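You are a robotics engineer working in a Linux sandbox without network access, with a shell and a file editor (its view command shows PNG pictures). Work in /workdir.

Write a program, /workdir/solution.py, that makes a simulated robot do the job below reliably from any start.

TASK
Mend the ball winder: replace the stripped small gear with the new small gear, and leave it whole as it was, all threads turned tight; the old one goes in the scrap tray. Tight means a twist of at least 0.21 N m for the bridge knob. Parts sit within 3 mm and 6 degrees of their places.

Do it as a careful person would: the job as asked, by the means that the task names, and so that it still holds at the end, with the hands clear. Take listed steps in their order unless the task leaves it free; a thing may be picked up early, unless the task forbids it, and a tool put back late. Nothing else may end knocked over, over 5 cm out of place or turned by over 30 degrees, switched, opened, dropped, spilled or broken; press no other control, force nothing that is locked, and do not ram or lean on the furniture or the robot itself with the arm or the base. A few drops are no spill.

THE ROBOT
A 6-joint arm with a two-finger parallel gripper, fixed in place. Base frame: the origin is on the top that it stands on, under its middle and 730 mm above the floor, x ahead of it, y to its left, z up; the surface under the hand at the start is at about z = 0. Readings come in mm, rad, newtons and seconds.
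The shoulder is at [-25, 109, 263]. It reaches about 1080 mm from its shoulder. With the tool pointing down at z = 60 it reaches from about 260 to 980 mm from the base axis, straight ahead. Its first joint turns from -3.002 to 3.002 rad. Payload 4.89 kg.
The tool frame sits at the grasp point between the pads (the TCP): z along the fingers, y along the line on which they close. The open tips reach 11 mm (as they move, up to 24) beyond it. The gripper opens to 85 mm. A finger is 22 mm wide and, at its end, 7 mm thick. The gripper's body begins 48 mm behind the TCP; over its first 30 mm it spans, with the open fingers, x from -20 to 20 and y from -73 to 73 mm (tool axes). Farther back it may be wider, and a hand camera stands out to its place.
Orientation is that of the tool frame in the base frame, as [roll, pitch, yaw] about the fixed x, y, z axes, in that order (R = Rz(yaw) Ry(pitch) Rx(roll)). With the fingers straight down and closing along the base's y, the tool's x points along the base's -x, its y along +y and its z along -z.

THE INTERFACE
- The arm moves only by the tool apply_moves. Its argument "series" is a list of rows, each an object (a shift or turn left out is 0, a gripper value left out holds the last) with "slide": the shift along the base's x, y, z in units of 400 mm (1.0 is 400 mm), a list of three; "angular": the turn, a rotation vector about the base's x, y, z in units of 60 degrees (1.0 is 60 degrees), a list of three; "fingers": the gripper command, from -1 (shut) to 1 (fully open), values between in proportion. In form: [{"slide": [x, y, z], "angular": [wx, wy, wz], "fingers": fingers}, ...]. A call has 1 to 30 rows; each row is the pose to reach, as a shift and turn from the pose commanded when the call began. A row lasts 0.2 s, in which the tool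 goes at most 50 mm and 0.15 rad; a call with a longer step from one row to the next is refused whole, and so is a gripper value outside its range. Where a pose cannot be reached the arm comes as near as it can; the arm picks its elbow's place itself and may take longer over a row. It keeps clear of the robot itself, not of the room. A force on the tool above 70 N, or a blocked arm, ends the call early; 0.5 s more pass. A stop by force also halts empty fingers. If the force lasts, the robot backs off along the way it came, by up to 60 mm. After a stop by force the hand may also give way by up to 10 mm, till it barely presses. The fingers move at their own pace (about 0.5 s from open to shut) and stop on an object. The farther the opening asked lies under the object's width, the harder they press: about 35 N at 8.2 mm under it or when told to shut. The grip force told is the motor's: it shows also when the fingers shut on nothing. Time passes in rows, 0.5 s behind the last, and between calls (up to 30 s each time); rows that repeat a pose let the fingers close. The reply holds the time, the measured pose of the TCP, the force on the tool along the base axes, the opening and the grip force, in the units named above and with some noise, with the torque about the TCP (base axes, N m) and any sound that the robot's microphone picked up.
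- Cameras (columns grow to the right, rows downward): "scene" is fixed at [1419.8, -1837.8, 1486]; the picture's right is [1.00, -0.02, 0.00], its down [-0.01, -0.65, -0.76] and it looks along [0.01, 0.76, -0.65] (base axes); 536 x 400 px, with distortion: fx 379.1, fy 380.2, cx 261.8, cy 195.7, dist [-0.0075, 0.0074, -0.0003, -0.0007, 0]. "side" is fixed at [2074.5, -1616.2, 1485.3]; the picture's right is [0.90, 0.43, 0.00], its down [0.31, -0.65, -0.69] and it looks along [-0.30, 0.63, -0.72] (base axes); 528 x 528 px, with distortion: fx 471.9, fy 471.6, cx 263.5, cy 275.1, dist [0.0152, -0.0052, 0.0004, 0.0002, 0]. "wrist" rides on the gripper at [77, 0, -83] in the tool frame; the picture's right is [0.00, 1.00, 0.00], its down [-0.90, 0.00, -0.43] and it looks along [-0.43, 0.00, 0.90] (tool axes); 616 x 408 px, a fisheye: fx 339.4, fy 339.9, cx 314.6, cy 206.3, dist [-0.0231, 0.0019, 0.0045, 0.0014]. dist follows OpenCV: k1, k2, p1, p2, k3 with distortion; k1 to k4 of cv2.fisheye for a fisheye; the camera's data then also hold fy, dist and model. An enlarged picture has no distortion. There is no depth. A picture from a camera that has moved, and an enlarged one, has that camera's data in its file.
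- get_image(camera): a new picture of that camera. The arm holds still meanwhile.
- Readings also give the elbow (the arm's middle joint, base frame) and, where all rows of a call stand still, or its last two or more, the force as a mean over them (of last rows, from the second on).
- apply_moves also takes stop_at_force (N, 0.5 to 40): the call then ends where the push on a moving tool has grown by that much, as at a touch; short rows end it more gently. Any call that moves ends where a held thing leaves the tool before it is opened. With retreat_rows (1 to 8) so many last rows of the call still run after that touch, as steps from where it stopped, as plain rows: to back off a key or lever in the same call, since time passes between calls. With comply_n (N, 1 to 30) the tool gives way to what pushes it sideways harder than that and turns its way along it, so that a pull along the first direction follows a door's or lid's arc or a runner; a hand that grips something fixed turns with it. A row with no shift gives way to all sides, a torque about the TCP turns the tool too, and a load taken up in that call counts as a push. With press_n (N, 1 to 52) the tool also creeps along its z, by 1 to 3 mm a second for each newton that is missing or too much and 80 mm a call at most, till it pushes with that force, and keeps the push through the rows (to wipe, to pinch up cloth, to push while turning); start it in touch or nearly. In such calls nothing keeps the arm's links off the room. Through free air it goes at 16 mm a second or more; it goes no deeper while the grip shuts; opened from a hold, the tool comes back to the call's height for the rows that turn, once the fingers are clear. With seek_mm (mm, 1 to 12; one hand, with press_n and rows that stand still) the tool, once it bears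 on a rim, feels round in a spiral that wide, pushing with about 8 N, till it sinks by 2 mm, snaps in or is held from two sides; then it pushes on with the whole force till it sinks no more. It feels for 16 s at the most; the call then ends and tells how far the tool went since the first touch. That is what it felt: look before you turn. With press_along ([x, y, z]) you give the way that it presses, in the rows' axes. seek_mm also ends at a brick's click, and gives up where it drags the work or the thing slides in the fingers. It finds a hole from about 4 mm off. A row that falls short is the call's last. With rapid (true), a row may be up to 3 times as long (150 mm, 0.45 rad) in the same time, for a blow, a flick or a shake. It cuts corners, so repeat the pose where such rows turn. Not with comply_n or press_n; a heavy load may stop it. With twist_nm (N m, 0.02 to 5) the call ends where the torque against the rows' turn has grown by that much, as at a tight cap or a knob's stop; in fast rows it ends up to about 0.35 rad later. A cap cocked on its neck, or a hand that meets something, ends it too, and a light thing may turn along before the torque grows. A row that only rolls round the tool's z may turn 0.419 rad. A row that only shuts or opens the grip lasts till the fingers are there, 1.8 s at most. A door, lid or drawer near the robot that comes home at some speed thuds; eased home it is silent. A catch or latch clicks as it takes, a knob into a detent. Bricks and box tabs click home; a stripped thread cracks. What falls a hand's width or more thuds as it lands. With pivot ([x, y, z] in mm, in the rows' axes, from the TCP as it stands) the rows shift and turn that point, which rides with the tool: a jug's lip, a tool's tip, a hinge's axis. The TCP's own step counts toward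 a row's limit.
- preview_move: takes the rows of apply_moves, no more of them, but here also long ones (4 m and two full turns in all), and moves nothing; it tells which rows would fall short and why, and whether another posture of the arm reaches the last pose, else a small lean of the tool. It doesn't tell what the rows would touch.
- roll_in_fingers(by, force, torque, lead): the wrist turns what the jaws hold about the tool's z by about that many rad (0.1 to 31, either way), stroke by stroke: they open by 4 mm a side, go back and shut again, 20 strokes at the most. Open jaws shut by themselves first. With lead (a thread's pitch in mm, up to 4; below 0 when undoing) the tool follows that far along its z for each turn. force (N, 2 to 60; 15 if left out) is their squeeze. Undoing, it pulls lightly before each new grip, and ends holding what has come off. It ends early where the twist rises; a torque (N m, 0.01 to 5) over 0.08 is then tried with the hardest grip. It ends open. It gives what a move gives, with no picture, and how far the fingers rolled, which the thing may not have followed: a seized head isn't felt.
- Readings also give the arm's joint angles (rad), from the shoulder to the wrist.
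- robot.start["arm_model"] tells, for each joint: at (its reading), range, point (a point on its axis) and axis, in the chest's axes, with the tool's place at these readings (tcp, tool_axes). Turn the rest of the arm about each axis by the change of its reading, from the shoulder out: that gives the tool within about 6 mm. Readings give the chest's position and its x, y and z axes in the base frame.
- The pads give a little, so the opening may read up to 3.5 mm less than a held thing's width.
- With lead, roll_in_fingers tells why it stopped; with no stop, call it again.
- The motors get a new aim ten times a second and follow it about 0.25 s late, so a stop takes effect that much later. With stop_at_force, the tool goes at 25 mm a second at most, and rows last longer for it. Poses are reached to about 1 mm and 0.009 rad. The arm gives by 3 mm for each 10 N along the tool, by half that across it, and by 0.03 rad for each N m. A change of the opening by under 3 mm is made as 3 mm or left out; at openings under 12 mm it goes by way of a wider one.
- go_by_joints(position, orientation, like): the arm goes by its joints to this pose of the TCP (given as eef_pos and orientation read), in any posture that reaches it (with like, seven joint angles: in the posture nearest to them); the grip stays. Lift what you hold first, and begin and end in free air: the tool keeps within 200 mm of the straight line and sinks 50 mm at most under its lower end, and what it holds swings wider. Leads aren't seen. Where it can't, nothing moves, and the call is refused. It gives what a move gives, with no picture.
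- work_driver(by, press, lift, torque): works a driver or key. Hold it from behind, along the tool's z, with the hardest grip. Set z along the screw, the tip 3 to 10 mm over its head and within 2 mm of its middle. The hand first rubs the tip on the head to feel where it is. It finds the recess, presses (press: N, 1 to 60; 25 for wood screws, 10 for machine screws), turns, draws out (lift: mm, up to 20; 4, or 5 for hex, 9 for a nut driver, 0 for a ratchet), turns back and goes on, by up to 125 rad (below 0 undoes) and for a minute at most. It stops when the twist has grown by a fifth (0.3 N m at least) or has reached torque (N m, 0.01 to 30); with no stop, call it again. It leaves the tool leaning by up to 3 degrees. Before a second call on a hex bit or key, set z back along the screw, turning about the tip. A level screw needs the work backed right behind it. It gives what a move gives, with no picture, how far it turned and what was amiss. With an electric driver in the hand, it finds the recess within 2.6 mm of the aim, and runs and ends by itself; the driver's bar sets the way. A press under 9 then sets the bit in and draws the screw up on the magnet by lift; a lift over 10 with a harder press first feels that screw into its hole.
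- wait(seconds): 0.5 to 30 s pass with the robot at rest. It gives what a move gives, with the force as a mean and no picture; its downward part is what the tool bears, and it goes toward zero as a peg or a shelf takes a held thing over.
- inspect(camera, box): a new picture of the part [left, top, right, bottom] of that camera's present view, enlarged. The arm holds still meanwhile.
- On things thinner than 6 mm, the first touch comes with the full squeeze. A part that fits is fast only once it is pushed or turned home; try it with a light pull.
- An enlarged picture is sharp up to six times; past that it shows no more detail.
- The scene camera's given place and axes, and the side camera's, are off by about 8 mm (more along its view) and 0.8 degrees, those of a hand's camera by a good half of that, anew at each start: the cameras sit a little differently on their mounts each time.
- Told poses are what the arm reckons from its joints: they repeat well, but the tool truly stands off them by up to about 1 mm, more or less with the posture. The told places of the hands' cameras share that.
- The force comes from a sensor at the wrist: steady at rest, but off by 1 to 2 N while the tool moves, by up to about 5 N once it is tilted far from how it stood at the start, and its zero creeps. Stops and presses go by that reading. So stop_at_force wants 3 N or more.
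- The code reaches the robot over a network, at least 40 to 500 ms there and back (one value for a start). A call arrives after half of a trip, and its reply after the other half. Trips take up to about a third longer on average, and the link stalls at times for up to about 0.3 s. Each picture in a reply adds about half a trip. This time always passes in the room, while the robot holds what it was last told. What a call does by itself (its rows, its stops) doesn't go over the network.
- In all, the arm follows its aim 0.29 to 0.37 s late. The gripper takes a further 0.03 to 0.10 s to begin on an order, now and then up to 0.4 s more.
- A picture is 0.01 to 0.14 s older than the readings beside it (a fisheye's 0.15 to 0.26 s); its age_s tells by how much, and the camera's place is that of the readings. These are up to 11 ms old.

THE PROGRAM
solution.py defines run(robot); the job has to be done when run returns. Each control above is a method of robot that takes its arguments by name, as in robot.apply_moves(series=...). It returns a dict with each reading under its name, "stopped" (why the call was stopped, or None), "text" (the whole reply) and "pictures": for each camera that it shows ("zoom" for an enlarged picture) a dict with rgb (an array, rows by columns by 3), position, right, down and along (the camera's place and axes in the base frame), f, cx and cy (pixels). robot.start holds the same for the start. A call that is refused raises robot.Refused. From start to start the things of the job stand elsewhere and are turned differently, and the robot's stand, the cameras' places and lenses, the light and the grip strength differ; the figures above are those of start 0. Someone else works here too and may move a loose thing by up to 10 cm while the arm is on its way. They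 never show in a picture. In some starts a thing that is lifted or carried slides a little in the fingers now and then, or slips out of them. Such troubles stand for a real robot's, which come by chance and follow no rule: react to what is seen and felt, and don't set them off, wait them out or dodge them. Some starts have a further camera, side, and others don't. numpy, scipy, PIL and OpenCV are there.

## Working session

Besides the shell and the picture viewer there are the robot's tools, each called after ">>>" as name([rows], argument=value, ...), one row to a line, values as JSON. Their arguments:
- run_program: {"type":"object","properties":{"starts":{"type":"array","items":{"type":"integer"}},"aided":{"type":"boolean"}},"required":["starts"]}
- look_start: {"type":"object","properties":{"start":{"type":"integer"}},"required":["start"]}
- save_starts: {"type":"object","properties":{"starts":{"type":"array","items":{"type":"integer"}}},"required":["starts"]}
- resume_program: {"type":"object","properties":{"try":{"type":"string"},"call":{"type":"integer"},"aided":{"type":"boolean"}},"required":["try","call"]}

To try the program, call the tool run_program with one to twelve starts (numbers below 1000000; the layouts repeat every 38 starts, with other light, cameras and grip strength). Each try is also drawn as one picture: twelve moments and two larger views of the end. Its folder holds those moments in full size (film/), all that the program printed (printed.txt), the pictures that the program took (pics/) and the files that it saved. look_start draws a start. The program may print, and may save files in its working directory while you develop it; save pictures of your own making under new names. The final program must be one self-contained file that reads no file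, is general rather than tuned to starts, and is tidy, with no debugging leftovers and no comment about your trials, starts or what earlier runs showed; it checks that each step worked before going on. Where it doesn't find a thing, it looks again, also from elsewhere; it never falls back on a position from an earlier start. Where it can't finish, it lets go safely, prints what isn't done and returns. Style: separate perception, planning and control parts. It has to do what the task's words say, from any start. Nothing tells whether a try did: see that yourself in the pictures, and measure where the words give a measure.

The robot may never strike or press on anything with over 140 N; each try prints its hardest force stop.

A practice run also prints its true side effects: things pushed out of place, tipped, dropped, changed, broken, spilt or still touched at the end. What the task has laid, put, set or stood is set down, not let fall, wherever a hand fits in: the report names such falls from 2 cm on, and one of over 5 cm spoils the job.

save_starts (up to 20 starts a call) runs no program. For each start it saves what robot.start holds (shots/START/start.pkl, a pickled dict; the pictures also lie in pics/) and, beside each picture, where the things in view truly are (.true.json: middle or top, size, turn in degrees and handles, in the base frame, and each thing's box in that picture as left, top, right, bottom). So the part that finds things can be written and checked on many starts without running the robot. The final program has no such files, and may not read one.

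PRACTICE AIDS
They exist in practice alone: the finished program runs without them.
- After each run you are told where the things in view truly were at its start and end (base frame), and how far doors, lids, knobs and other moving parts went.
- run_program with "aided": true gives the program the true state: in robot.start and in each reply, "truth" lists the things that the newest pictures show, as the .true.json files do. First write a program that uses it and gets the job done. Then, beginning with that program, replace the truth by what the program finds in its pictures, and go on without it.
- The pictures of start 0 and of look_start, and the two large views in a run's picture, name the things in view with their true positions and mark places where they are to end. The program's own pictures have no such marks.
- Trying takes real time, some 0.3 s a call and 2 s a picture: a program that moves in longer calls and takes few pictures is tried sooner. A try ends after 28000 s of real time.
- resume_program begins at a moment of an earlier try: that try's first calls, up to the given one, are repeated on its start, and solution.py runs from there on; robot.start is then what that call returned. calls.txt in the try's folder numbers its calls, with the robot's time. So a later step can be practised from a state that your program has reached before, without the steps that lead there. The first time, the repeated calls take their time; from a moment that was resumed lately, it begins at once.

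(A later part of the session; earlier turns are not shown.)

View /tmp/w.png

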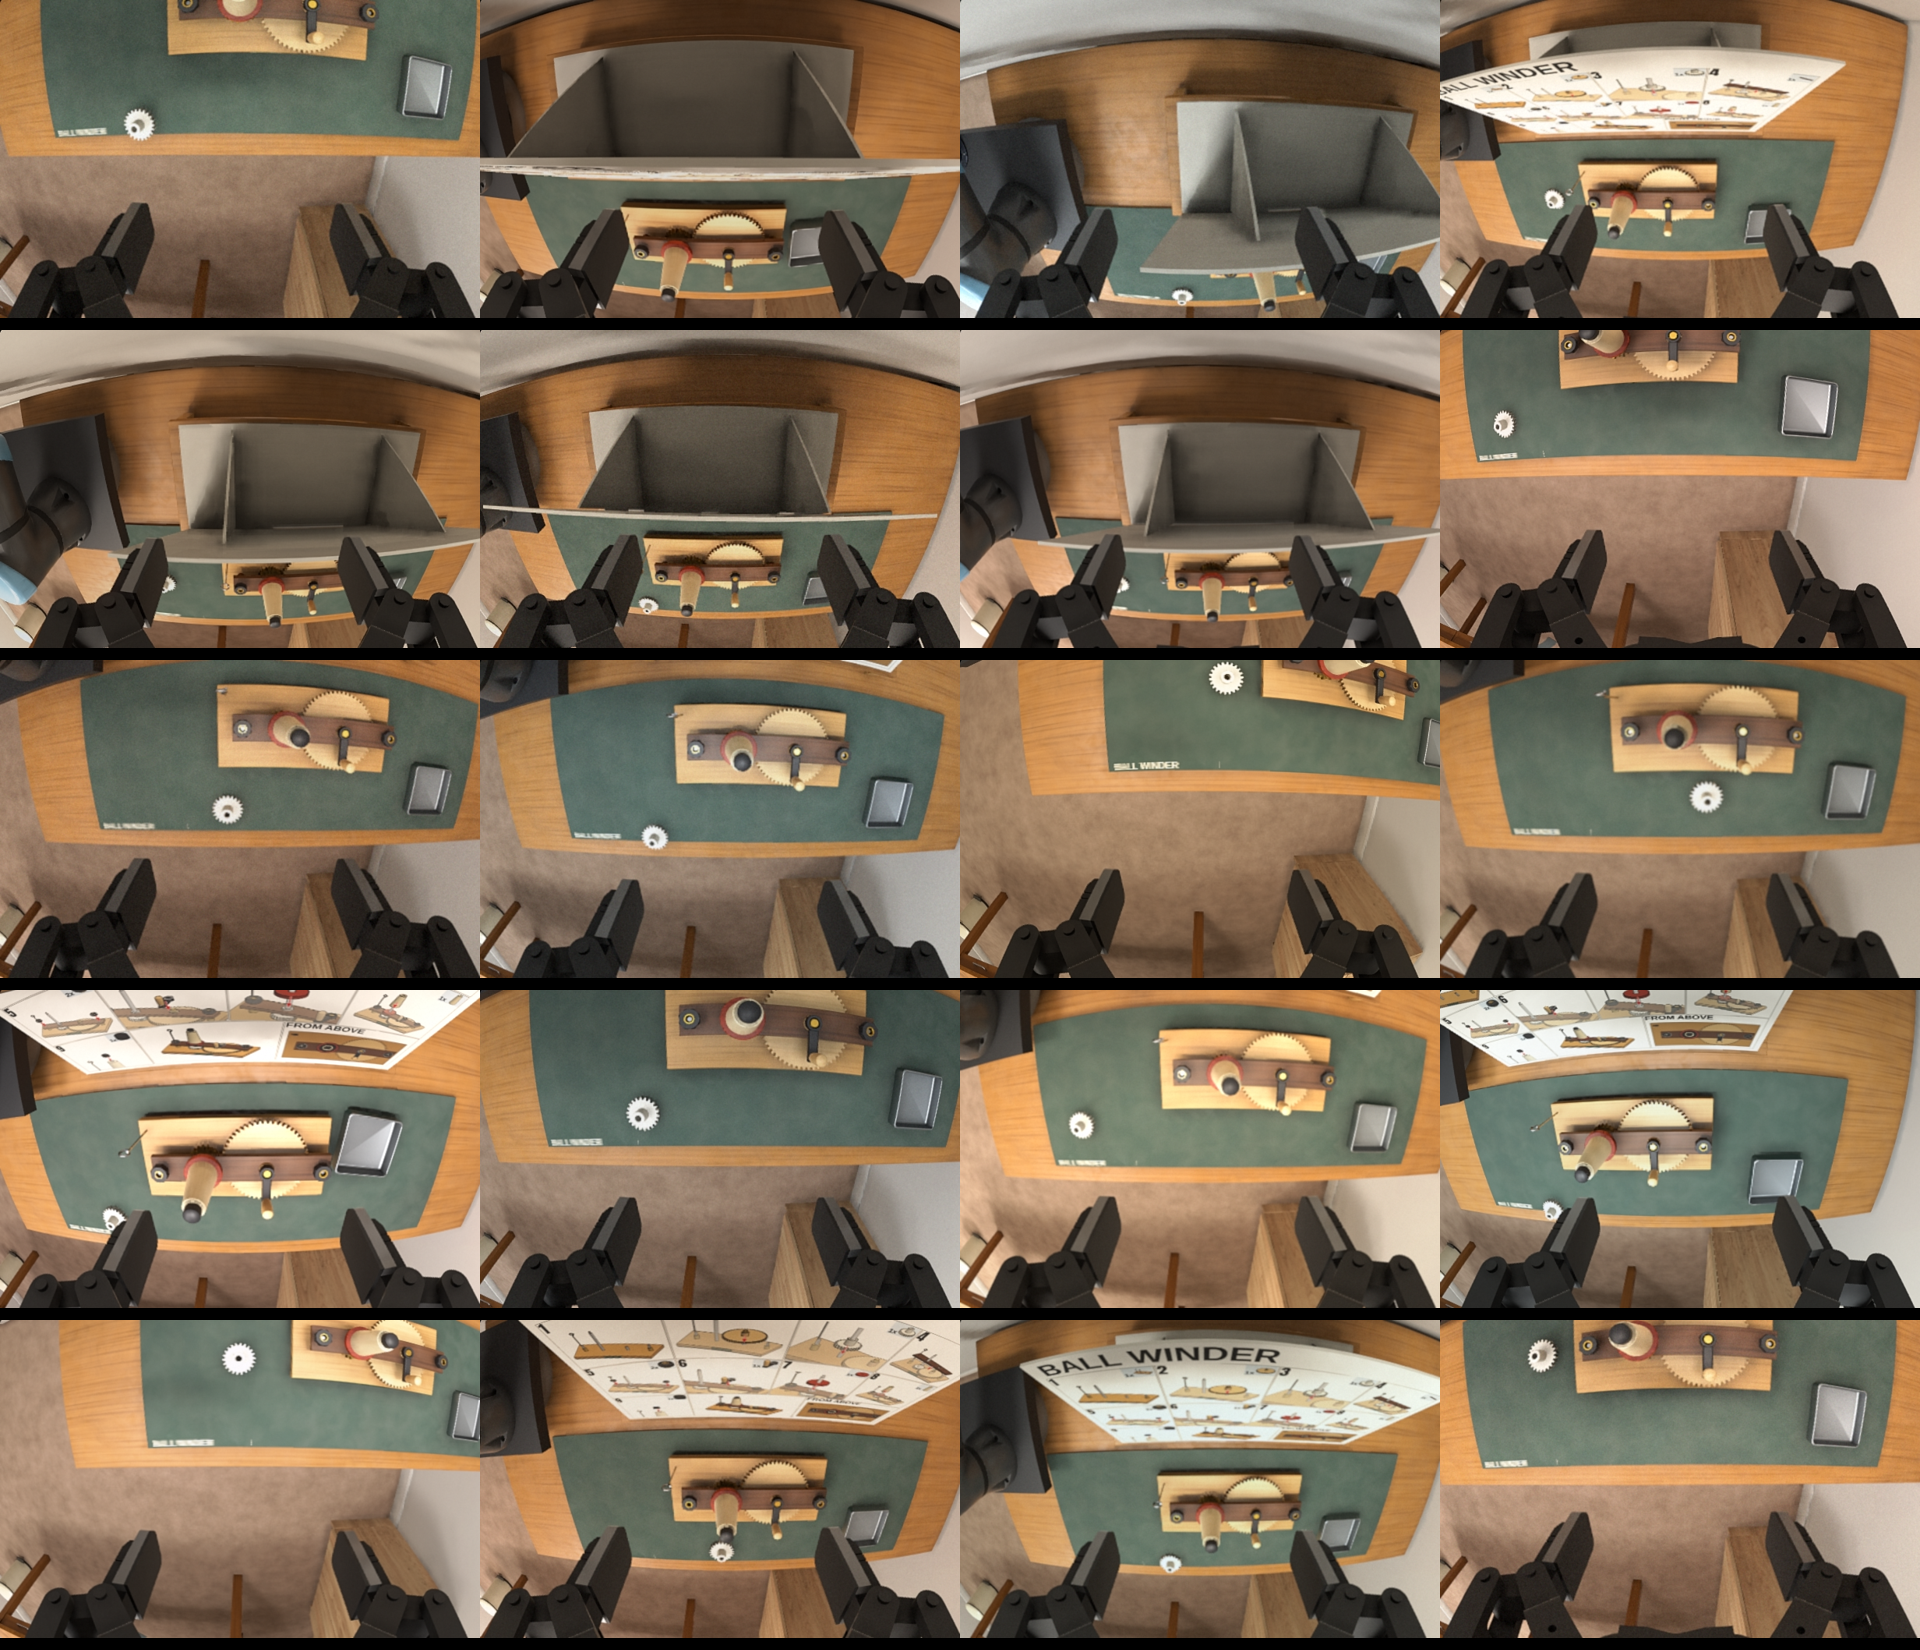

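```bash
cd /workdir; cat > /tmp/a.py <<'E'
import pickle, json, glob, numpy as np
for s in range(38):
    d=pickle.load(open(f'shots/{s}/start.pkl','rb'))
    T={}
    for f in glob.glob(f'shots/{s}/pics/*.true.json'):
        for t in json.load(open(f))['things']:
            T[t['name']]=t
    def g(n):
        t=T.get(n)
        if not t: return '-'
        return str([int(x) for x in t.get('centre',t.get('top'))])+str(int(t['yaw']))
    print(s,[int(x) for x in d['eef_pos']],'cap',g('end cap'),'wg',g('wooden gear'),'cr',g('winder crank'),'new',g('new small gear'),'tray',g('winder scrap'),'mat',g('ball winder kit board'),'lf',g('ball winder leaflet'), [n for n in T if n not in ('end cap','wooden gear','winder crank','new small gear','winder scrap','ball winder kit board','ball winder leaflet','ball winder base','bridge knob','gear bridge','platter','stripped small gear','winding cone')], d['chest position'], d['pictures']['wrist']['cx'])
E
python3 /tmp/a.py
```

```text
0 [400, 434, 351] cap [265, 430, 174]90 wg [265, 525, 58]90 cr [288, 525, 95]90 new [453, 254, 27]-142 tray [370, 770, 13]90 mat [310, 480, 5]90 lf [7, 480, 213]90 [] [0.1, 0.1, 263.1] 314.6
1 [-11, 519, 344] cap [265, 430, 174]90 wg [265, 525, 58]90 cr [288, 525, 95]90 new [435, 164, 27]-21 tray [292, 706, 13]94 mat - lf [7, 480, 213]90 [] [-0.0, -0.0, 262.9] 314.6
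2 [-144, 359, 368] cap [215, 480, 174]90 wg [215, 575, 58]90 cr [238, 575, 95]90 new [384, 296, 27]-14 tray - mat - lf [-43, 530, 213]90 [] [-0.1, 0.1, 262.7] 314.6
3 [25, 559, 444] cap [265, 430, 174]90 wg [265, 525, 58]90 cr [288, 525, 95]90 new [301, 223, 27]84 tray [370, 770, 13]90 mat - lf [3, 480, 213]90 [] [0.0, 0.0, 263.0] 314.6
4 [-87, 378, 396] cap [265, 430, 174]90 wg [265, 525, 58]90 cr [288, 525, 95]90 new [316, 166, 27]-80 tray [370, 770, 13]90 mat - lf [7, 480, 213]90 [] [-0.1, -0.2, 262.9] 314.6
5 [-66, 556, 412] cap [265, 480, 174]90 wg [265, 575, 58]90 cr [288, 575, 95]90 new [442, 335, 27]58 tray [370, 820, 13]90 mat - lf [5, 529, 213]89 [] [-0.1, -0.1, 262.9] 314.6
6 [-86, 466, 405] cap [265, 480, 174]90 wg [265, 575, 58]90 cr [288, 575, 95]90 new [341, 233, 27]-52 tray [370, 820, 13]90 mat - lf [9, 531, 213]91 [] [-0.1, 0.1, 263.0] 314.6
7 [403, 494, 387] cap [265, 380, 174]90 wg [265, 475, 58]90 cr [288, 475, 95]90 new [391, 114, 27]60 tray [370, 720, 13]90 mat [310, 430, 5]90 lf - ['scrap tray'] [-0.1, -0.0, 262.9] 314.6
8 [298, 363, 397] cap [265, 430, 174]90 wg [265, 525, 58]90 cr [288, 525, 95]90 new [424, 334, 27]14 tray [370, 770, 13]90 mat [310, 480, 5]90 lf [7, 480, 213]90 [] [-0.1, 0.0, 263.0] 314.6
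9 [274, 411, 415] cap [265, 430, 174]90 wg [265, 525, 58]90 cr [288, 525, 95]90 new [460, 262, 27]-84 tray [370, 770, 13]90 mat [310, 480, 5]90 lf [7, 480, 213]90 [] [-0.2, 0.1, 263.0] 314.6
10 [385, 274, 390] cap [215, 480, 174]90 wg [215, 575, 58]90 cr [238, 575, 95]90 new [257, 310, 27]30 tray [320, 820, 13]90 mat - lf - [] [0.1, -0.2, 263.0] 314.6
11 [310, 389, 375] cap [265, 380, 174]90 wg [265, 475, 58]90 cr [288, 475, 95]90 new [389, 429, 27]-47 tray [370, 720, 13]90 mat [310, 430, 5]90 lf [7, 430, 213]90 [] [0.1, 0.1, 262.9] 314.6
12 [148, 494, 340] cap [265, 430, 174]90 wg [265, 525, 58]90 cr [288, 525, 95]90 new [415, 210, 27]42 tray [244, 707, 13]173 mat [310, 480, 5]90 lf [7, 480, 213]90 ['scrap tray'] [-0.1, -0.2, 263.0] 314.6
13 [366, 359, 341] cap [265, 380, 174]90 wg [265, 475, 58]90 cr [288, 475, 95]90 new [411, 220, 27]99 tray [370, 720, 13]90 mat [310, 430, 5]90 lf [7, 430, 213]90 [] [0.1, -0.1, 263.1] 314.6
14 [223, 449, 414] cap [215, 480, 174]90 wg [215, 575, 58]90 cr [238, 575, 95]90 new [321, 190, 27]-50 tray [320, 820, 13]90 mat [260, 530, 5]90 lf [-43, 530, 213]90 [] [-0.0, 0.0, 262.9] 314.6
15 [156, 578, 401] cap [265, 430, 174]90 wg [265, 525, 58]90 cr [288, 525, 95]90 new [462, 250, 27]110 tray [370, 770, 13]90 mat [310, 480, 5]90 lf [7, 480, 213]90 [] [0.1, 0.2, 263.0] 314.6
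16 [394, 241, 415] cap [265, 430, 174]90 wg [265, 525, 58]90 cr [288, 525, 95]90 new [305, 228, 27]-136 tray [370, 770, 13]90 mat - lf - [] [0.1, 0.2, 263.0] 314.6
17 [89, 474, 418] cap [265, 480, 174]90 wg [265, 575, 58]90 cr [288, 575, 95]90 new [434, 471, 27]-37 tray [370, 820, 13]90 mat - lf [7, 530, 213]90 [] [-0.1, -0.1, 262.8] 314.6
18 [0, 468, 444] cap [215, 480, 174]90 wg [215, 575, 58]90 cr [238, 575, 95]90 new [403, 378, 27]-127 tray [320, 820, 13]90 mat - lf [-43, 530, 213]90 [] [-0.1, -0.1, 263.0] 314.6
19 [370, 489, 353] cap [265, 430, 174]90 wg [265, 525, 58]90 cr [288, 525, 95]90 new [264, 251, 27]-39 tray [370, 770, 13]90 mat [310, 480, 5]90 lf [7, 480, 213]90 ['scrap tray'] [0.2, 0.2, 263.1] 314.6
20 [391, 383, 342] cap [265, 430, 174]90 wg [265, 525, 58]90 cr [288, 525, 95]90 new [300, 234, 27]-59 tray [370, 770, 13]90 mat [310, 480, 5]90 lf [7, 480, 213]90 [] [0.2, -0.1, 262.9] 314.6
21 [382, 486, 360] cap [265, 430, 174]90 wg [265, 525, 58]90 cr [288, 525, 95]90 new [435, 379, 27]24 tray [370, 770, 13]90 mat [310, 480, 5]90 lf [7, 480, 213]90 ['scrap tray'] [-0.1, -0.0, 263.0] 314.6
22 [239, 560, 415] cap [265, 430, 174]90 wg [265, 525, 58]90 cr [288, 525, 95]90 new [451, 204, 27]-115 tray [370, 770, 13]90 mat [310, 480, 5]90 lf [7, 480, 213]90 [] [-0.0, -0.0, 263.0] 314.6
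23 [113, 628, 364] cap [265, 430, 174]90 wg [265, 525, 58]90 cr [288, 525, 95]90 new [431, 384, 27]71 tray [370, 770, 13]90 mat [310, 480, 5]90 lf [7, 480, 213]90 [] [0.0, -0.1, 262.9] 314.6
24 [-26, 559, 390] cap [265, 430, 174]90 wg [265, 525, 58]90 cr [288, 525, 95]90 new [421, 419, 27]-26 tray [370, 770, 13]90 mat - lf [7, 480, 213]90 [] [-0.0, 0.1, 262.9] 314.6
25 [400, 456, 391] cap [265, 380, 174]90 wg [265, 475, 58]90 cr [288, 475, 95]90 new [415, 317, 27]-45 tray [370, 720, 13]90 mat [310, 430, 5]90 lf [7, 430, 213]90 [] [0.0, 0.1, 262.9] 314.6
26 [-41, 612, 375] cap [265, 430, 174]90 wg [265, 525, 58]90 cr [288, 525, 95]90 new [329, 145, 27]71 tray [370, 770, 13]90 mat - lf [7, 480, 213]90 [] [0.0, -0.0, 263.0] 314.6
27 [333, 451, 378] cap [265, 430, 174]90 wg [265, 525, 58]90 cr [288, 525, 95]90 new [425, 350, 27]-168 tray [370, 770, 13]90 mat [310, 480, 5]90 lf [11, 479, 213]90 [] [-0.0, 0.1, 263.0] 314.6
28 [-86, 554, 399] cap [265, 430, 174]90 wg [265, 525, 58]90 cr [288, 525, 95]90 new [331, 258, 27]116 tray [370, 770, 13]90 mat - lf [7, 480, 213]90 [] [0.0, 0.1, 262.9] 314.6
29 [397, 395, 430] cap [265, 430, 174]90 wg [265, 525, 58]90 cr [288, 525, 95]90 new [319, 270, 27]-21 tray [370, 770, 13]90 mat [310, 480, 5]90 lf - [] [-0.2, 0.1, 262.9] 314.6
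30 [65, 481, 412] cap [215, 480, 174]90 wg [215, 575, 58]90 cr [238, 575, 95]90 new [392, 287, 27]-94 tray [320, 820, 13]90 mat - lf [-43, 530, 213]90 [] [-0.0, 0.0, 263.1] 314.6
31 [134, 575, 361] cap [265, 430, 174]90 wg [265, 525, 58]90 cr [288, 525, 95]90 new [401, 495, 27]169 tray [370, 770, 13]90 mat [310, 480, 5]90 lf [7, 480, 213]90 [] [-0.1, -0.1, 263.1] 314.6
32 [5, 560, 420] cap [265, 430, 174]90 wg [265, 525, 58]90 cr [288, 525, 95]90 new [437, 317, 27]156 tray [370, 770, 13]90 mat - lf [7, 480, 213]90 [] [0.1, -0.0, 263.0] 314.6
33 [355, 445, 409] cap [265, 430, 174]90 wg [265, 525, 58]90 cr [288, 525, 95]90 new [423, 425, 27]-70 tray [370, 770, 13]90 mat [310, 480, 5]90 lf [7, 480, 213]90 [] [-0.0, -0.1, 263.1] 314.6
34 [619, 182, 371] cap [264, 430, 174]90 wg [264, 525, 58]90 cr [287, 525, 95]90 new [325, 199, 27]31 tray [369, 770, 13]90 mat - lf - [] [-0.7, 0.1, 263.1] 314.6
35 [426, 434, 382] cap [265, 430, 174]90 wg [265, 525, 58]90 cr [288, 525, 95]90 new [405, 209, 27]77 tray [370, 770, 13]90 mat [310, 480, 5]90 lf - [] [-0.0, -0.1, 263.0] 314.6
36 [-22, 643, 351] cap - wg [265, 525, 58]90 cr [288, 525, 95]90 new [402, 194, 27]-137 tray [370, 770, 13]90 mat - lf [7, 480, 213]90 [] [-0.2, -0.1, 262.9] 314.6
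37 [161, 534, 409] cap [265, 430, 174]90 wg [265, 525, 58]90 cr [288, 525, 95]90 new [275, 224, 27]-170 tray [370, 770, 13]90 mat [310, 480, 5]90 lf [7, 480, 213]90 [] [-0.0, 0.0, 263.0] 314.6
```

```bash
mkdir -p /workdir/dev && cd /workdir && cat > dev/base.py <<'E'
import numpy as np, cv2, pickle
from scipy.spatial.transform import Rotation as Rot
DOWN=np.diag([-1.,1.,-1.])
def Rz(a): return Rot.from_euler('z',a).as_matrix()
def Ry(a): return Rot.from_euler('y',a).as_matrix()
def Rx(a): return Rot.from_euler('x',a).as_matrix()
class Arm:
    def __init__(s,robot):
        s.r=robot; s.last=robot.start; s.n=0
    @property
    def p(s): return np.array(s.last['eef_pos'],float)
    @property
    def R(s): return Rot.from_euler('xyz',s.last['orientation']).as_matrix()
    def call(s,name,**k):
        o=getattr(s.r,name)(**k)
        if 'eef_pos' in o: s.last=o
        return o
    def show(s,tag,o=None):
        o=o or s.last
        print(tag,'|',' ; '.join(l for l in o['text'].split('\n') if not l.startswith(('elbow','chest','joint'))))
    def move(s,p,R=None,step=40.,astep=0.14,fingers=None,hold=0,**k):
        p=np.array(p,float)
        while True:
            d=p-s.p
            w=np.zeros(3) if R is None else Rot.from_matrix(R@s.R.T).as_rotvec()
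            n=int(max(1,np.ceil(max(np.linalg.norm(d)/step,np.linalg.norm(w)/astep))))
            m=min(n,30-hold)
            rows=[dict(slide=list(d*i/n/400),angular=list(w*i/n/(np.pi/3))) for i in range(1,m+1)]
            rows+= [dict(rows[-1]) for _ in range(hold)]
            if fingers is not None:
                for r in rows: r['fingers']=fingers
            o=s.call('apply_moves',series=rows,**k)
            if m==n or o['stopped']: return o
    def grip(s,w):
        f=float(np.clip(w/85*2-1,-1,1))
        return s.call('apply_moves',series=[dict(fingers=f)])
    def pic(s,tag,cam='wrist',box=None):
        o=s.r.get_image(camera=cam) if box is None else s.r.inspect(camera=cam,box=box)
        P=o['pictures']; P=P.get('zoom') if box is not None else P[cam]
        d=dict(P); d['eef']=s.p; d['R']=s.R; d['truth']=o.get('truth'); d['width']=s.last['width']
        pickle.dump(d,open(f'v_{s.n:03d}_{tag}.pkl','wb')); s.n+=1
        return P
E
cat > dev/e1.py <<'E'
def run(robot):
    a=Arm(robot)
    o=a.move([400,480,400],DOWN); a.show('a'); print(o.keys(), o['pictures'].keys())
    a.move([380,480,380],Rz(np.pi/2)@DOWN); a.show('b')
    a.move([330,480,330],Ry(np.radians(30))@Rz(np.pi-0.01)@DOWN); a.show('c')
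    P=a.pic('leaf')
    for box in ([110,40,310,190],[300,40,500,190],[110,150,310,300],[300,150,500,300]):
        a.pic('leafz',box=box)
    a.move([380,480,250],Rz(np.pi-0.01)@DOWN); a.show('d')
    a.pic('w')
    a.move([400,480,130],Ry(np.radians(30))@Rz(np.pi-0.01)@DOWN); a.show('e')
    a.pic('w')
    a.pic('wz',box=[200,60,420,260])
    a.move([400,480,300],Rz(np.pi-0.01)@DOWN); a.show('d')
    a.move([280,480,260],Rz(np.pi/2)@DOWN); a.show('d')
    a.pic('w')
    a.move([280,480,240],DOWN); a.show('d')
    a.pic('w')
E
cat dev/base.py dev/e1.py > solution.py
```

```text
(no output)
```

>>> run_program(starts=[0], aided=true)

```text
start 0: the program ran to its end; ended at 19 s after 18 calls; force stops 0; side effects: none; picture: runs/003_start0/film.png
truly, at the start (base frame, mm): wooden gear middle [265.0, 525.0, 58.0], turned 90.0 degrees; new small gear middle [453.0, 254.0, 27.0], turned -142.0 degrees; gear bridge middle [265.0, 486.0, 61.0], turned 90.0 degrees; platter middle [265.0, 430.0, 75.0], turned 90.0 degrees; winding cone middle [265.0, 430.0, 122.0], turned 90.0 degrees; bridge knob middle [265.0, 362.0, 75.0], turned 90.0 degrees; bridge knob middle [265.0, 610.0, 75.0], turned 90.0 degrees; winder crank middle [288.0, 525.0, 95.0], turned 90.0 degrees; end cap middle [265.0, 430.0, 174.0], turned 90.0 degrees; stripped small gear middle [265.0, 430.0, 52.0], turned 90.0 degrees; winder scrap top [370.0, 770.0, 13.0], turned 90.0 degrees; ball winder base middle [265.0, 475.0, 93.0], turned 90.0 degrees; ball winder kit board middle [310.0, 480.0, 5.0], turned 90.0 degrees; ball winder leaflet middle [7.0, 480.0, 213.0], turned 90.0 degrees
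truly, at the end (base frame, mm): wooden gear middle [265.0, 525.0, 58.0], turned 90.0 degrees; new small gear middle [453.0, 254.0, 27.0], turned -142.0 degrees; gear bridge middle [265.0, 486.0, 61.0], turned 90.0 degrees; platter middle [265.0, 430.0, 75.0], turned 90.0 degrees; winding cone middle [265.0, 430.0, 122.0], turned 90.0 degrees; bridge knob middle [265.0, 362.0, 75.0], turned 90.0 degrees; bridge knob middle [265.0, 610.0, 75.0], turned 90.0 degrees; winder crank middle [288.0, 525.0, 95.0], turned 90.0 degrees; end cap middle [265.0, 430.0, 174.0], turned 90.0 degrees; stripped small gear middle [265.0, 430.0, 52.0], turned 90.0 degrees; winder scrap top [370.0, 770.0, 13.0], turned 90.0 degrees; ball winder base middle [265.0, 475.0, 93.0], turned 90.0 degrees; ball winder kit board middle [310.0, 480.0, 5.0], turned 90.0 degrees; ball winder leaflet middle [7.0, 480.0, 213.0], turned 90.0 degrees; scrap tray middle [370.0, 770.0, 23.0], turned 90.0 degrees
a | clock: 1.2 ; eef_pos: [399.4, 479.8, 399.9] ; orientation: [-3.14, 0.002, 3.138] ; ft_force: [0.2, 0.6, -0.2] ; torque: [-0.08, 0.02, 0.0] ; width: 85.1 ; gripper_force: 0.0
dict_keys(['stopped', 'text', 'clock', 'eef_pos', 'orientation', 'ft_force', 'torque', 'width', 'gripper_force', 'joint angles', 'elbow', "joints allow a turn about the tool's z of", 'chest position', 'chest axes', 'truth', 'pictures']) dict_keys([])
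b | clock: 4.3 ; eef_pos: [380.3, 480.1, 380.0] ; orientation: [-3.142, -0.001, -1.565] ; ft_force: [-0.9, 0.4, -0.3] ; torque: [-0.04, -0.12, 0.0] ; width: 85.1 ; gripper_force: 0.1
c | clock: 7.3 ; eef_pos: [329.7, 480.2, 330.2] ; orientation: [3.136, 0.52, -0.012] ; ft_force: [0.1, 0.0, 0.6] ; torque: [0.01, -0.01, -0.03] ; width: 85.1 ; gripper_force: 0.0
d | clock: 9.4 ; eef_pos: [380.6, 479.4, 250.0] ; orientation: [3.141, 0.006, -0.012] ; ft_force: [-0.4, 0.3, 0.4] ; torque: [-0.04, -0.06, 0.02] ; width: 85.1 ; gripper_force: 0.1
e | clock: 10.9 ; eef_pos: [399.5, 480.8, 130.4] ; orientation: [3.136, 0.518, -0.009] ; ft_force: [0.5, 0.0, 0.7] ; torque: [0.0, 0.04, -0.02] ; width: 85.1 ; gripper_force: 0.1
d | clock: 12.8 ; eef_pos: [400.1, 480.0, 299.9] ; orientation: [-3.14, 0.0, -0.012] ; ft_force: [0.1, 0.1, -0.2] ; torque: [0.0, 0.02, -0.02] ; width: 85.1 ; gripper_force: 0.0
d | clock: 15.8 ; eef_pos: [279.6, 480.1, 259.2] ; orientation: [-3.138, 0.0, -1.574] ; ft_force: [0.3, 0.6, 0.1] ; torque: [-0.07, 0.05, -0.01] ; width: 85.1 ; gripper_force: 0.2
d | clock: 18.9 ; eef_pos: [280.3, 479.8, 240.1] ; orientation: [3.138, 0.0, -3.137] ; ft_force: [-0.8, 0.4, 0.1] ; torque: [-0.06, -0.09, 0.01] ; width: 85.1 ; gripper_force: 0.0
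```

```bash
cd /workdir; ls -R runs/003_start0 | head -70; cat runs/003_start0/calls.txt | cut -c1-200
```

```text
runs/003_start0:
calls.txt
film
film.png
pics
printed.txt
solution.py
v_000_leaf.pkl
v_001_leafz.pkl
v_002_leafz.pkl
v_003_leafz.pkl
v_004_leafz.pkl
v_005_w.pkl
v_006_w.pkl
v_007_wz.pkl
v_008_w.pkl
v_009_w.pkl

runs/003_start0/film:
00_0s.png
01_0s.png
02_7s.png
03_7s.png
04_7s.png
05_13s.png
06_13s.png
07_19s.png
08_19s.png
09_19s.png
10_19s.png
11_19s.png

runs/003_start0/pics:
000_scene.json
000_scene.png
000_side.json
000_side.png
000_wrist.json
000_wrist.png
005_wrist.json
005_wrist.png
006_zoom.json
006_zoom.png
007_zoom.json
007_zoom.png
008_zoom.json
008_zoom.png
009_zoom.json
009_zoom.png
011_wrist.json
011_wrist.png
013_wrist.json
013_wrist.png
014_zoom.json
014_zoom.png
018_wrist.json
018_wrist.png
021_wrist.json
021_wrist.png
1 1.2 s apply_moves
2 4.3 s apply_moves
3 7.3 s apply_moves
4 7.4 s get_image
5 7.5 s inspect
6 7.5 s inspect
7 7.6 s inspect
8 7.7 s inspect
9 9.4 s apply_moves
10 9.5 s get_image
11 10.9 s apply_moves
12 11.0 s get_image
13 11.1 s inspect
14 12.8 s apply_moves
15 15.8 s apply_moves
16 15.9 s get_image
17 18.9 s apply_moves
18 19.0 s get_image
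```

View /workdir/runs/003_start0/pics/005_wrist.png

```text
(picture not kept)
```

View /workdir/runs/003_start0/pics/006_zoom.png

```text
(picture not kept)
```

View /workdir/runs/003_start0/pics/007_zoom.png

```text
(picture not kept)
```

View /workdir/runs/003_start0/pics/013_wrist.png

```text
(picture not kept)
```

View /workdir/runs/003_start0/pics/014_zoom.png

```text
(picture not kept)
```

View /workdir/runs/003_start0/pics/021_wrist.png

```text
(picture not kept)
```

View /workdir/runs/003_start0/film.png

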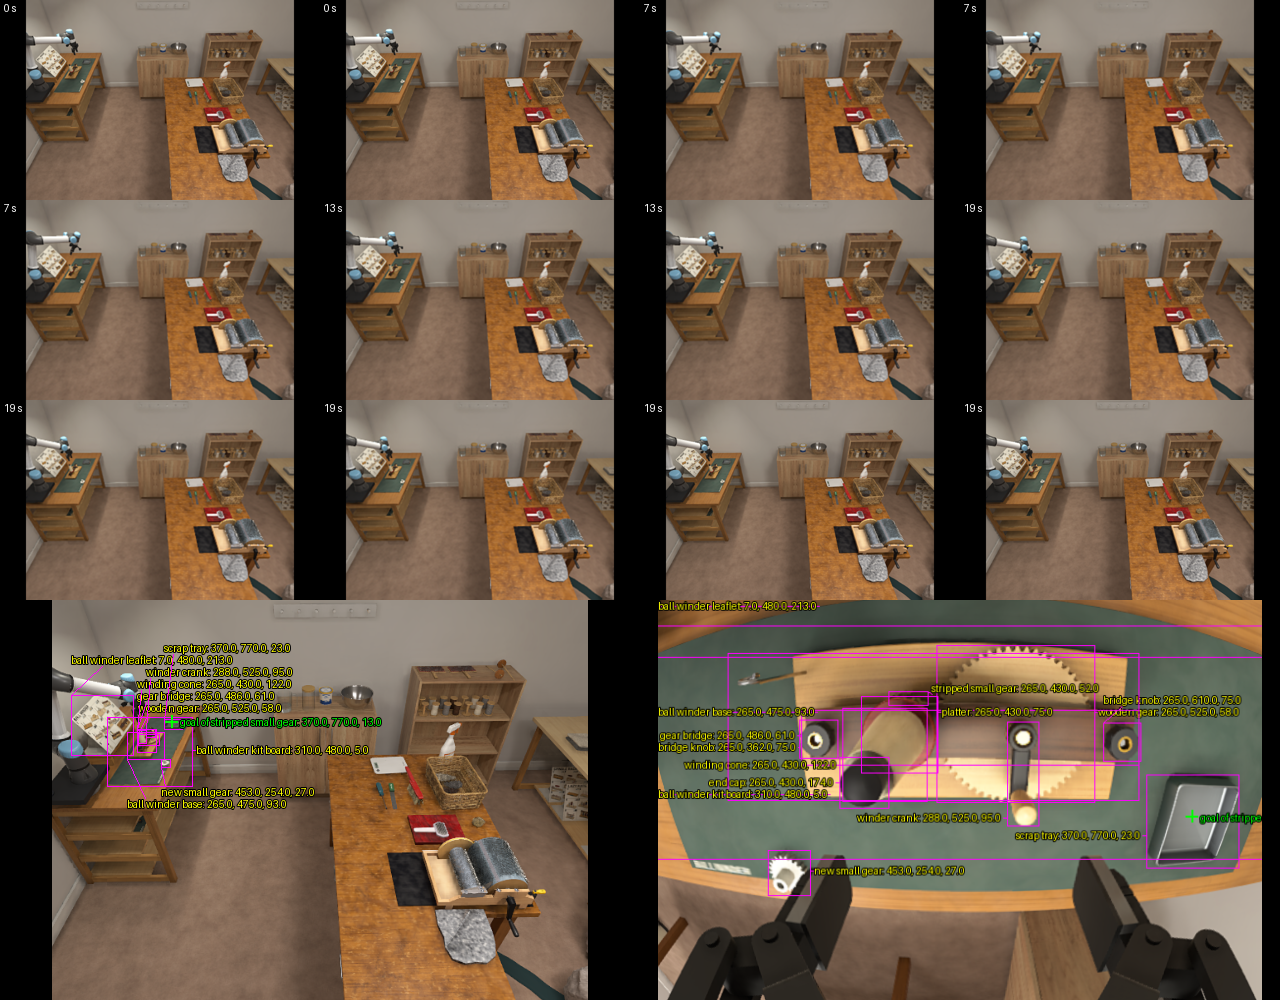

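```bash
cd /workdir && cat > dev/e1.py <<'E'
def run(robot):
    a=Arm(robot)
    o=a.move([400,480,400],DOWN); a.show('a'); print(o["joints allow a turn about the tool's z of"])
    a.move([380,480,380],Rz(np.pi/2)@DOWN); a.show('b')
    a.move([220,480,420],Ry(np.radians(35))@Rz(np.pi-0.01)@DOWN); a.show('c')
    P=a.pic('leaf')
    # leaflet plane: bottom (x=103,z=80) top (x=-89,z=345)
    def proj(P,X):
        d=np.array(X)-P['position']; c=np.array([d@P['right'],d@P['down'],d@P['along']])
        r=np.hypot(c[0],c[1]); th=np.arctan2(r,c[2]); return np.array([P['cx'],P['cy']])+P['f']*th*c[:2]/r
    for v in (0.2,0.45,0.72):
      for u in (-150,-50,50,150):
        q=proj(P,[103-192*v,480+u,80+265*v])
        print(q)
        a.pic('leafz',box=[int(q[0]-65),int(max(0,q[1]-65)),int(q[0]+65),int(q[1]+65)])
E
cat dev/base.py dev/e1.py > solution.py
```

```text
(no output)
```

>>> run_program(starts=[0])

```text
start 0: the program ran to its end; ended at 8 s after 16 calls; force stops 0; side effects: none; picture: runs/004_start0/film.png
truly, at the start (base frame, mm): wooden gear middle [265.0, 525.0, 58.0], turned 90.0 degrees; new small gear middle [453.0, 254.0, 27.0], turned -142.0 degrees; gear bridge middle [265.0, 486.0, 61.0], turned 90.0 degrees; platter middle [265.0, 430.0, 75.0], turned 90.0 degrees; winding cone middle [265.0, 430.0, 122.0], turned 90.0 degrees; bridge knob middle [265.0, 362.0, 75.0], turned 90.0 degrees; bridge knob middle [265.0, 610.0, 75.0], turned 90.0 degrees; winder crank middle [288.0, 525.0, 95.0], turned 90.0 degrees; end cap middle [265.0, 430.0, 174.0], turned 90.0 degrees; stripped small gear middle [265.0, 430.0, 52.0], turned 90.0 degrees; winder scrap top [370.0, 770.0, 13.0], turned 90.0 degrees; ball winder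 base middle [265.0, 475.0, 93.0], turned 90.0 degrees; ball winder kit board middle [310.0, 480.0, 5.0], turned 90.0 degrees; ball winder leaflet middle [7.0, 480.0, 213.0], turned 90.0 degrees
truly, at the end (base frame, mm): wooden gear middle [265.0, 525.0, 58.0], turned 90.0 degrees; new small gear middle [453.0, 254.0, 27.0], turned -142.0 degrees; gear bridge middle [265.0, 486.0, 61.0], turned 90.0 degrees; platter middle [265.0, 430.0, 75.0], turned 90.0 degrees; winding cone middle [265.0, 430.0, 122.0], turned 90.0 degrees; bridge knob middle [265.0, 362.0, 75.0], turned 90.0 degrees; bridge knob middle [265.0, 610.0, 75.0], turned 90.0 degrees; winder crank middle [288.0, 525.0, 95.0], turned 90.0 degrees; end cap middle [265.0, 430.0, 174.0], turned 90.0 degrees; stripped small gear middle [265.0, 430.0, 52.0], turned 90.0 degrees; winder scrap top [370.0, 770.0, 13.0], turned 90.0 degrees; ball winder leaflet middle [7.0, 480.0, 213.0], turned 90.0 degrees; ball winder base middle [265.0, 475.0, 93.0], turned 90.0 degrees; ball winder kit board middle [310.0, 480.0, 5.0], turned 90.0 degrees
a | clock: 1.2 ; eef_pos: [399.4, 479.8, 399.9] ; orientation: [-3.14, 0.002, 3.138] ; ft_force: [0.2, 0.6, -0.2] ; torque: [-0.08, 0.02, 0.0] ; width: 85.1 ; gripper_force: 0.0
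[2.269, -3.665]
b | clock: 4.3 ; eef_pos: [380.3, 480.1, 380.0] ; orientation: [-3.142, -0.001, -1.565] ; ft_force: [-0.9, 0.4, -0.3] ; torque: [-0.04, -0.12, 0.0] ; width: 85.1 ; gripper_force: 0.1
c | clock: 7.3 ; eef_pos: [219.5, 479.9, 419.9] ; orientation: [3.136, 0.604, -0.009] ; ft_force: [0.0, 0.2, 0.5] ; torque: [-0.01, -0.01, -0.03] ; width: 85.1 ; gripper_force: 0.0
[435.50728684  92.51814654]
[355.97558539  88.91897864]
[271.84595024  89.72923408]
[192.52371681  94.84699361]
[437.30136511 157.97460301]
[357.08049881 156.8089598 ]
[271.99982645 157.59266192]
[191.94669796 160.22949592]
[435.85593144 229.46572558]
[356.9786061  231.10130302]
[273.45384183 231.83145238]
[194.68678005 231.57644187]
```

```bash
cd /workdir/runs/004_start0; python3 - <<'E'
from PIL import Image
import glob
fs=sorted(glob.glob('pics/*zoom.png'))
ims=[Image.open(f).rotate(180) for f in fs][::-1]
for r in range(3):
    W=Image.new('RGB',(616*2,616*2))
    for i in range(4): W.paste(ims[r*4+i],((i%2)*616,(i//2)*616))
    W.save(f'/tmp/l{r}.png')
E
cat pics/006_zoom.json
```

```text
{"position": [330.1, 479.2, 444.8], "right": [-0.0074, -1.0, 0.0066], "down": [-0.4958, 0.0094, 0.8684], "along": [-0.8685, 0.0032, -0.4958], "f": 1164.5, "cx": -193.7, "cy": 784.6, "age_s": 0.179}
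```

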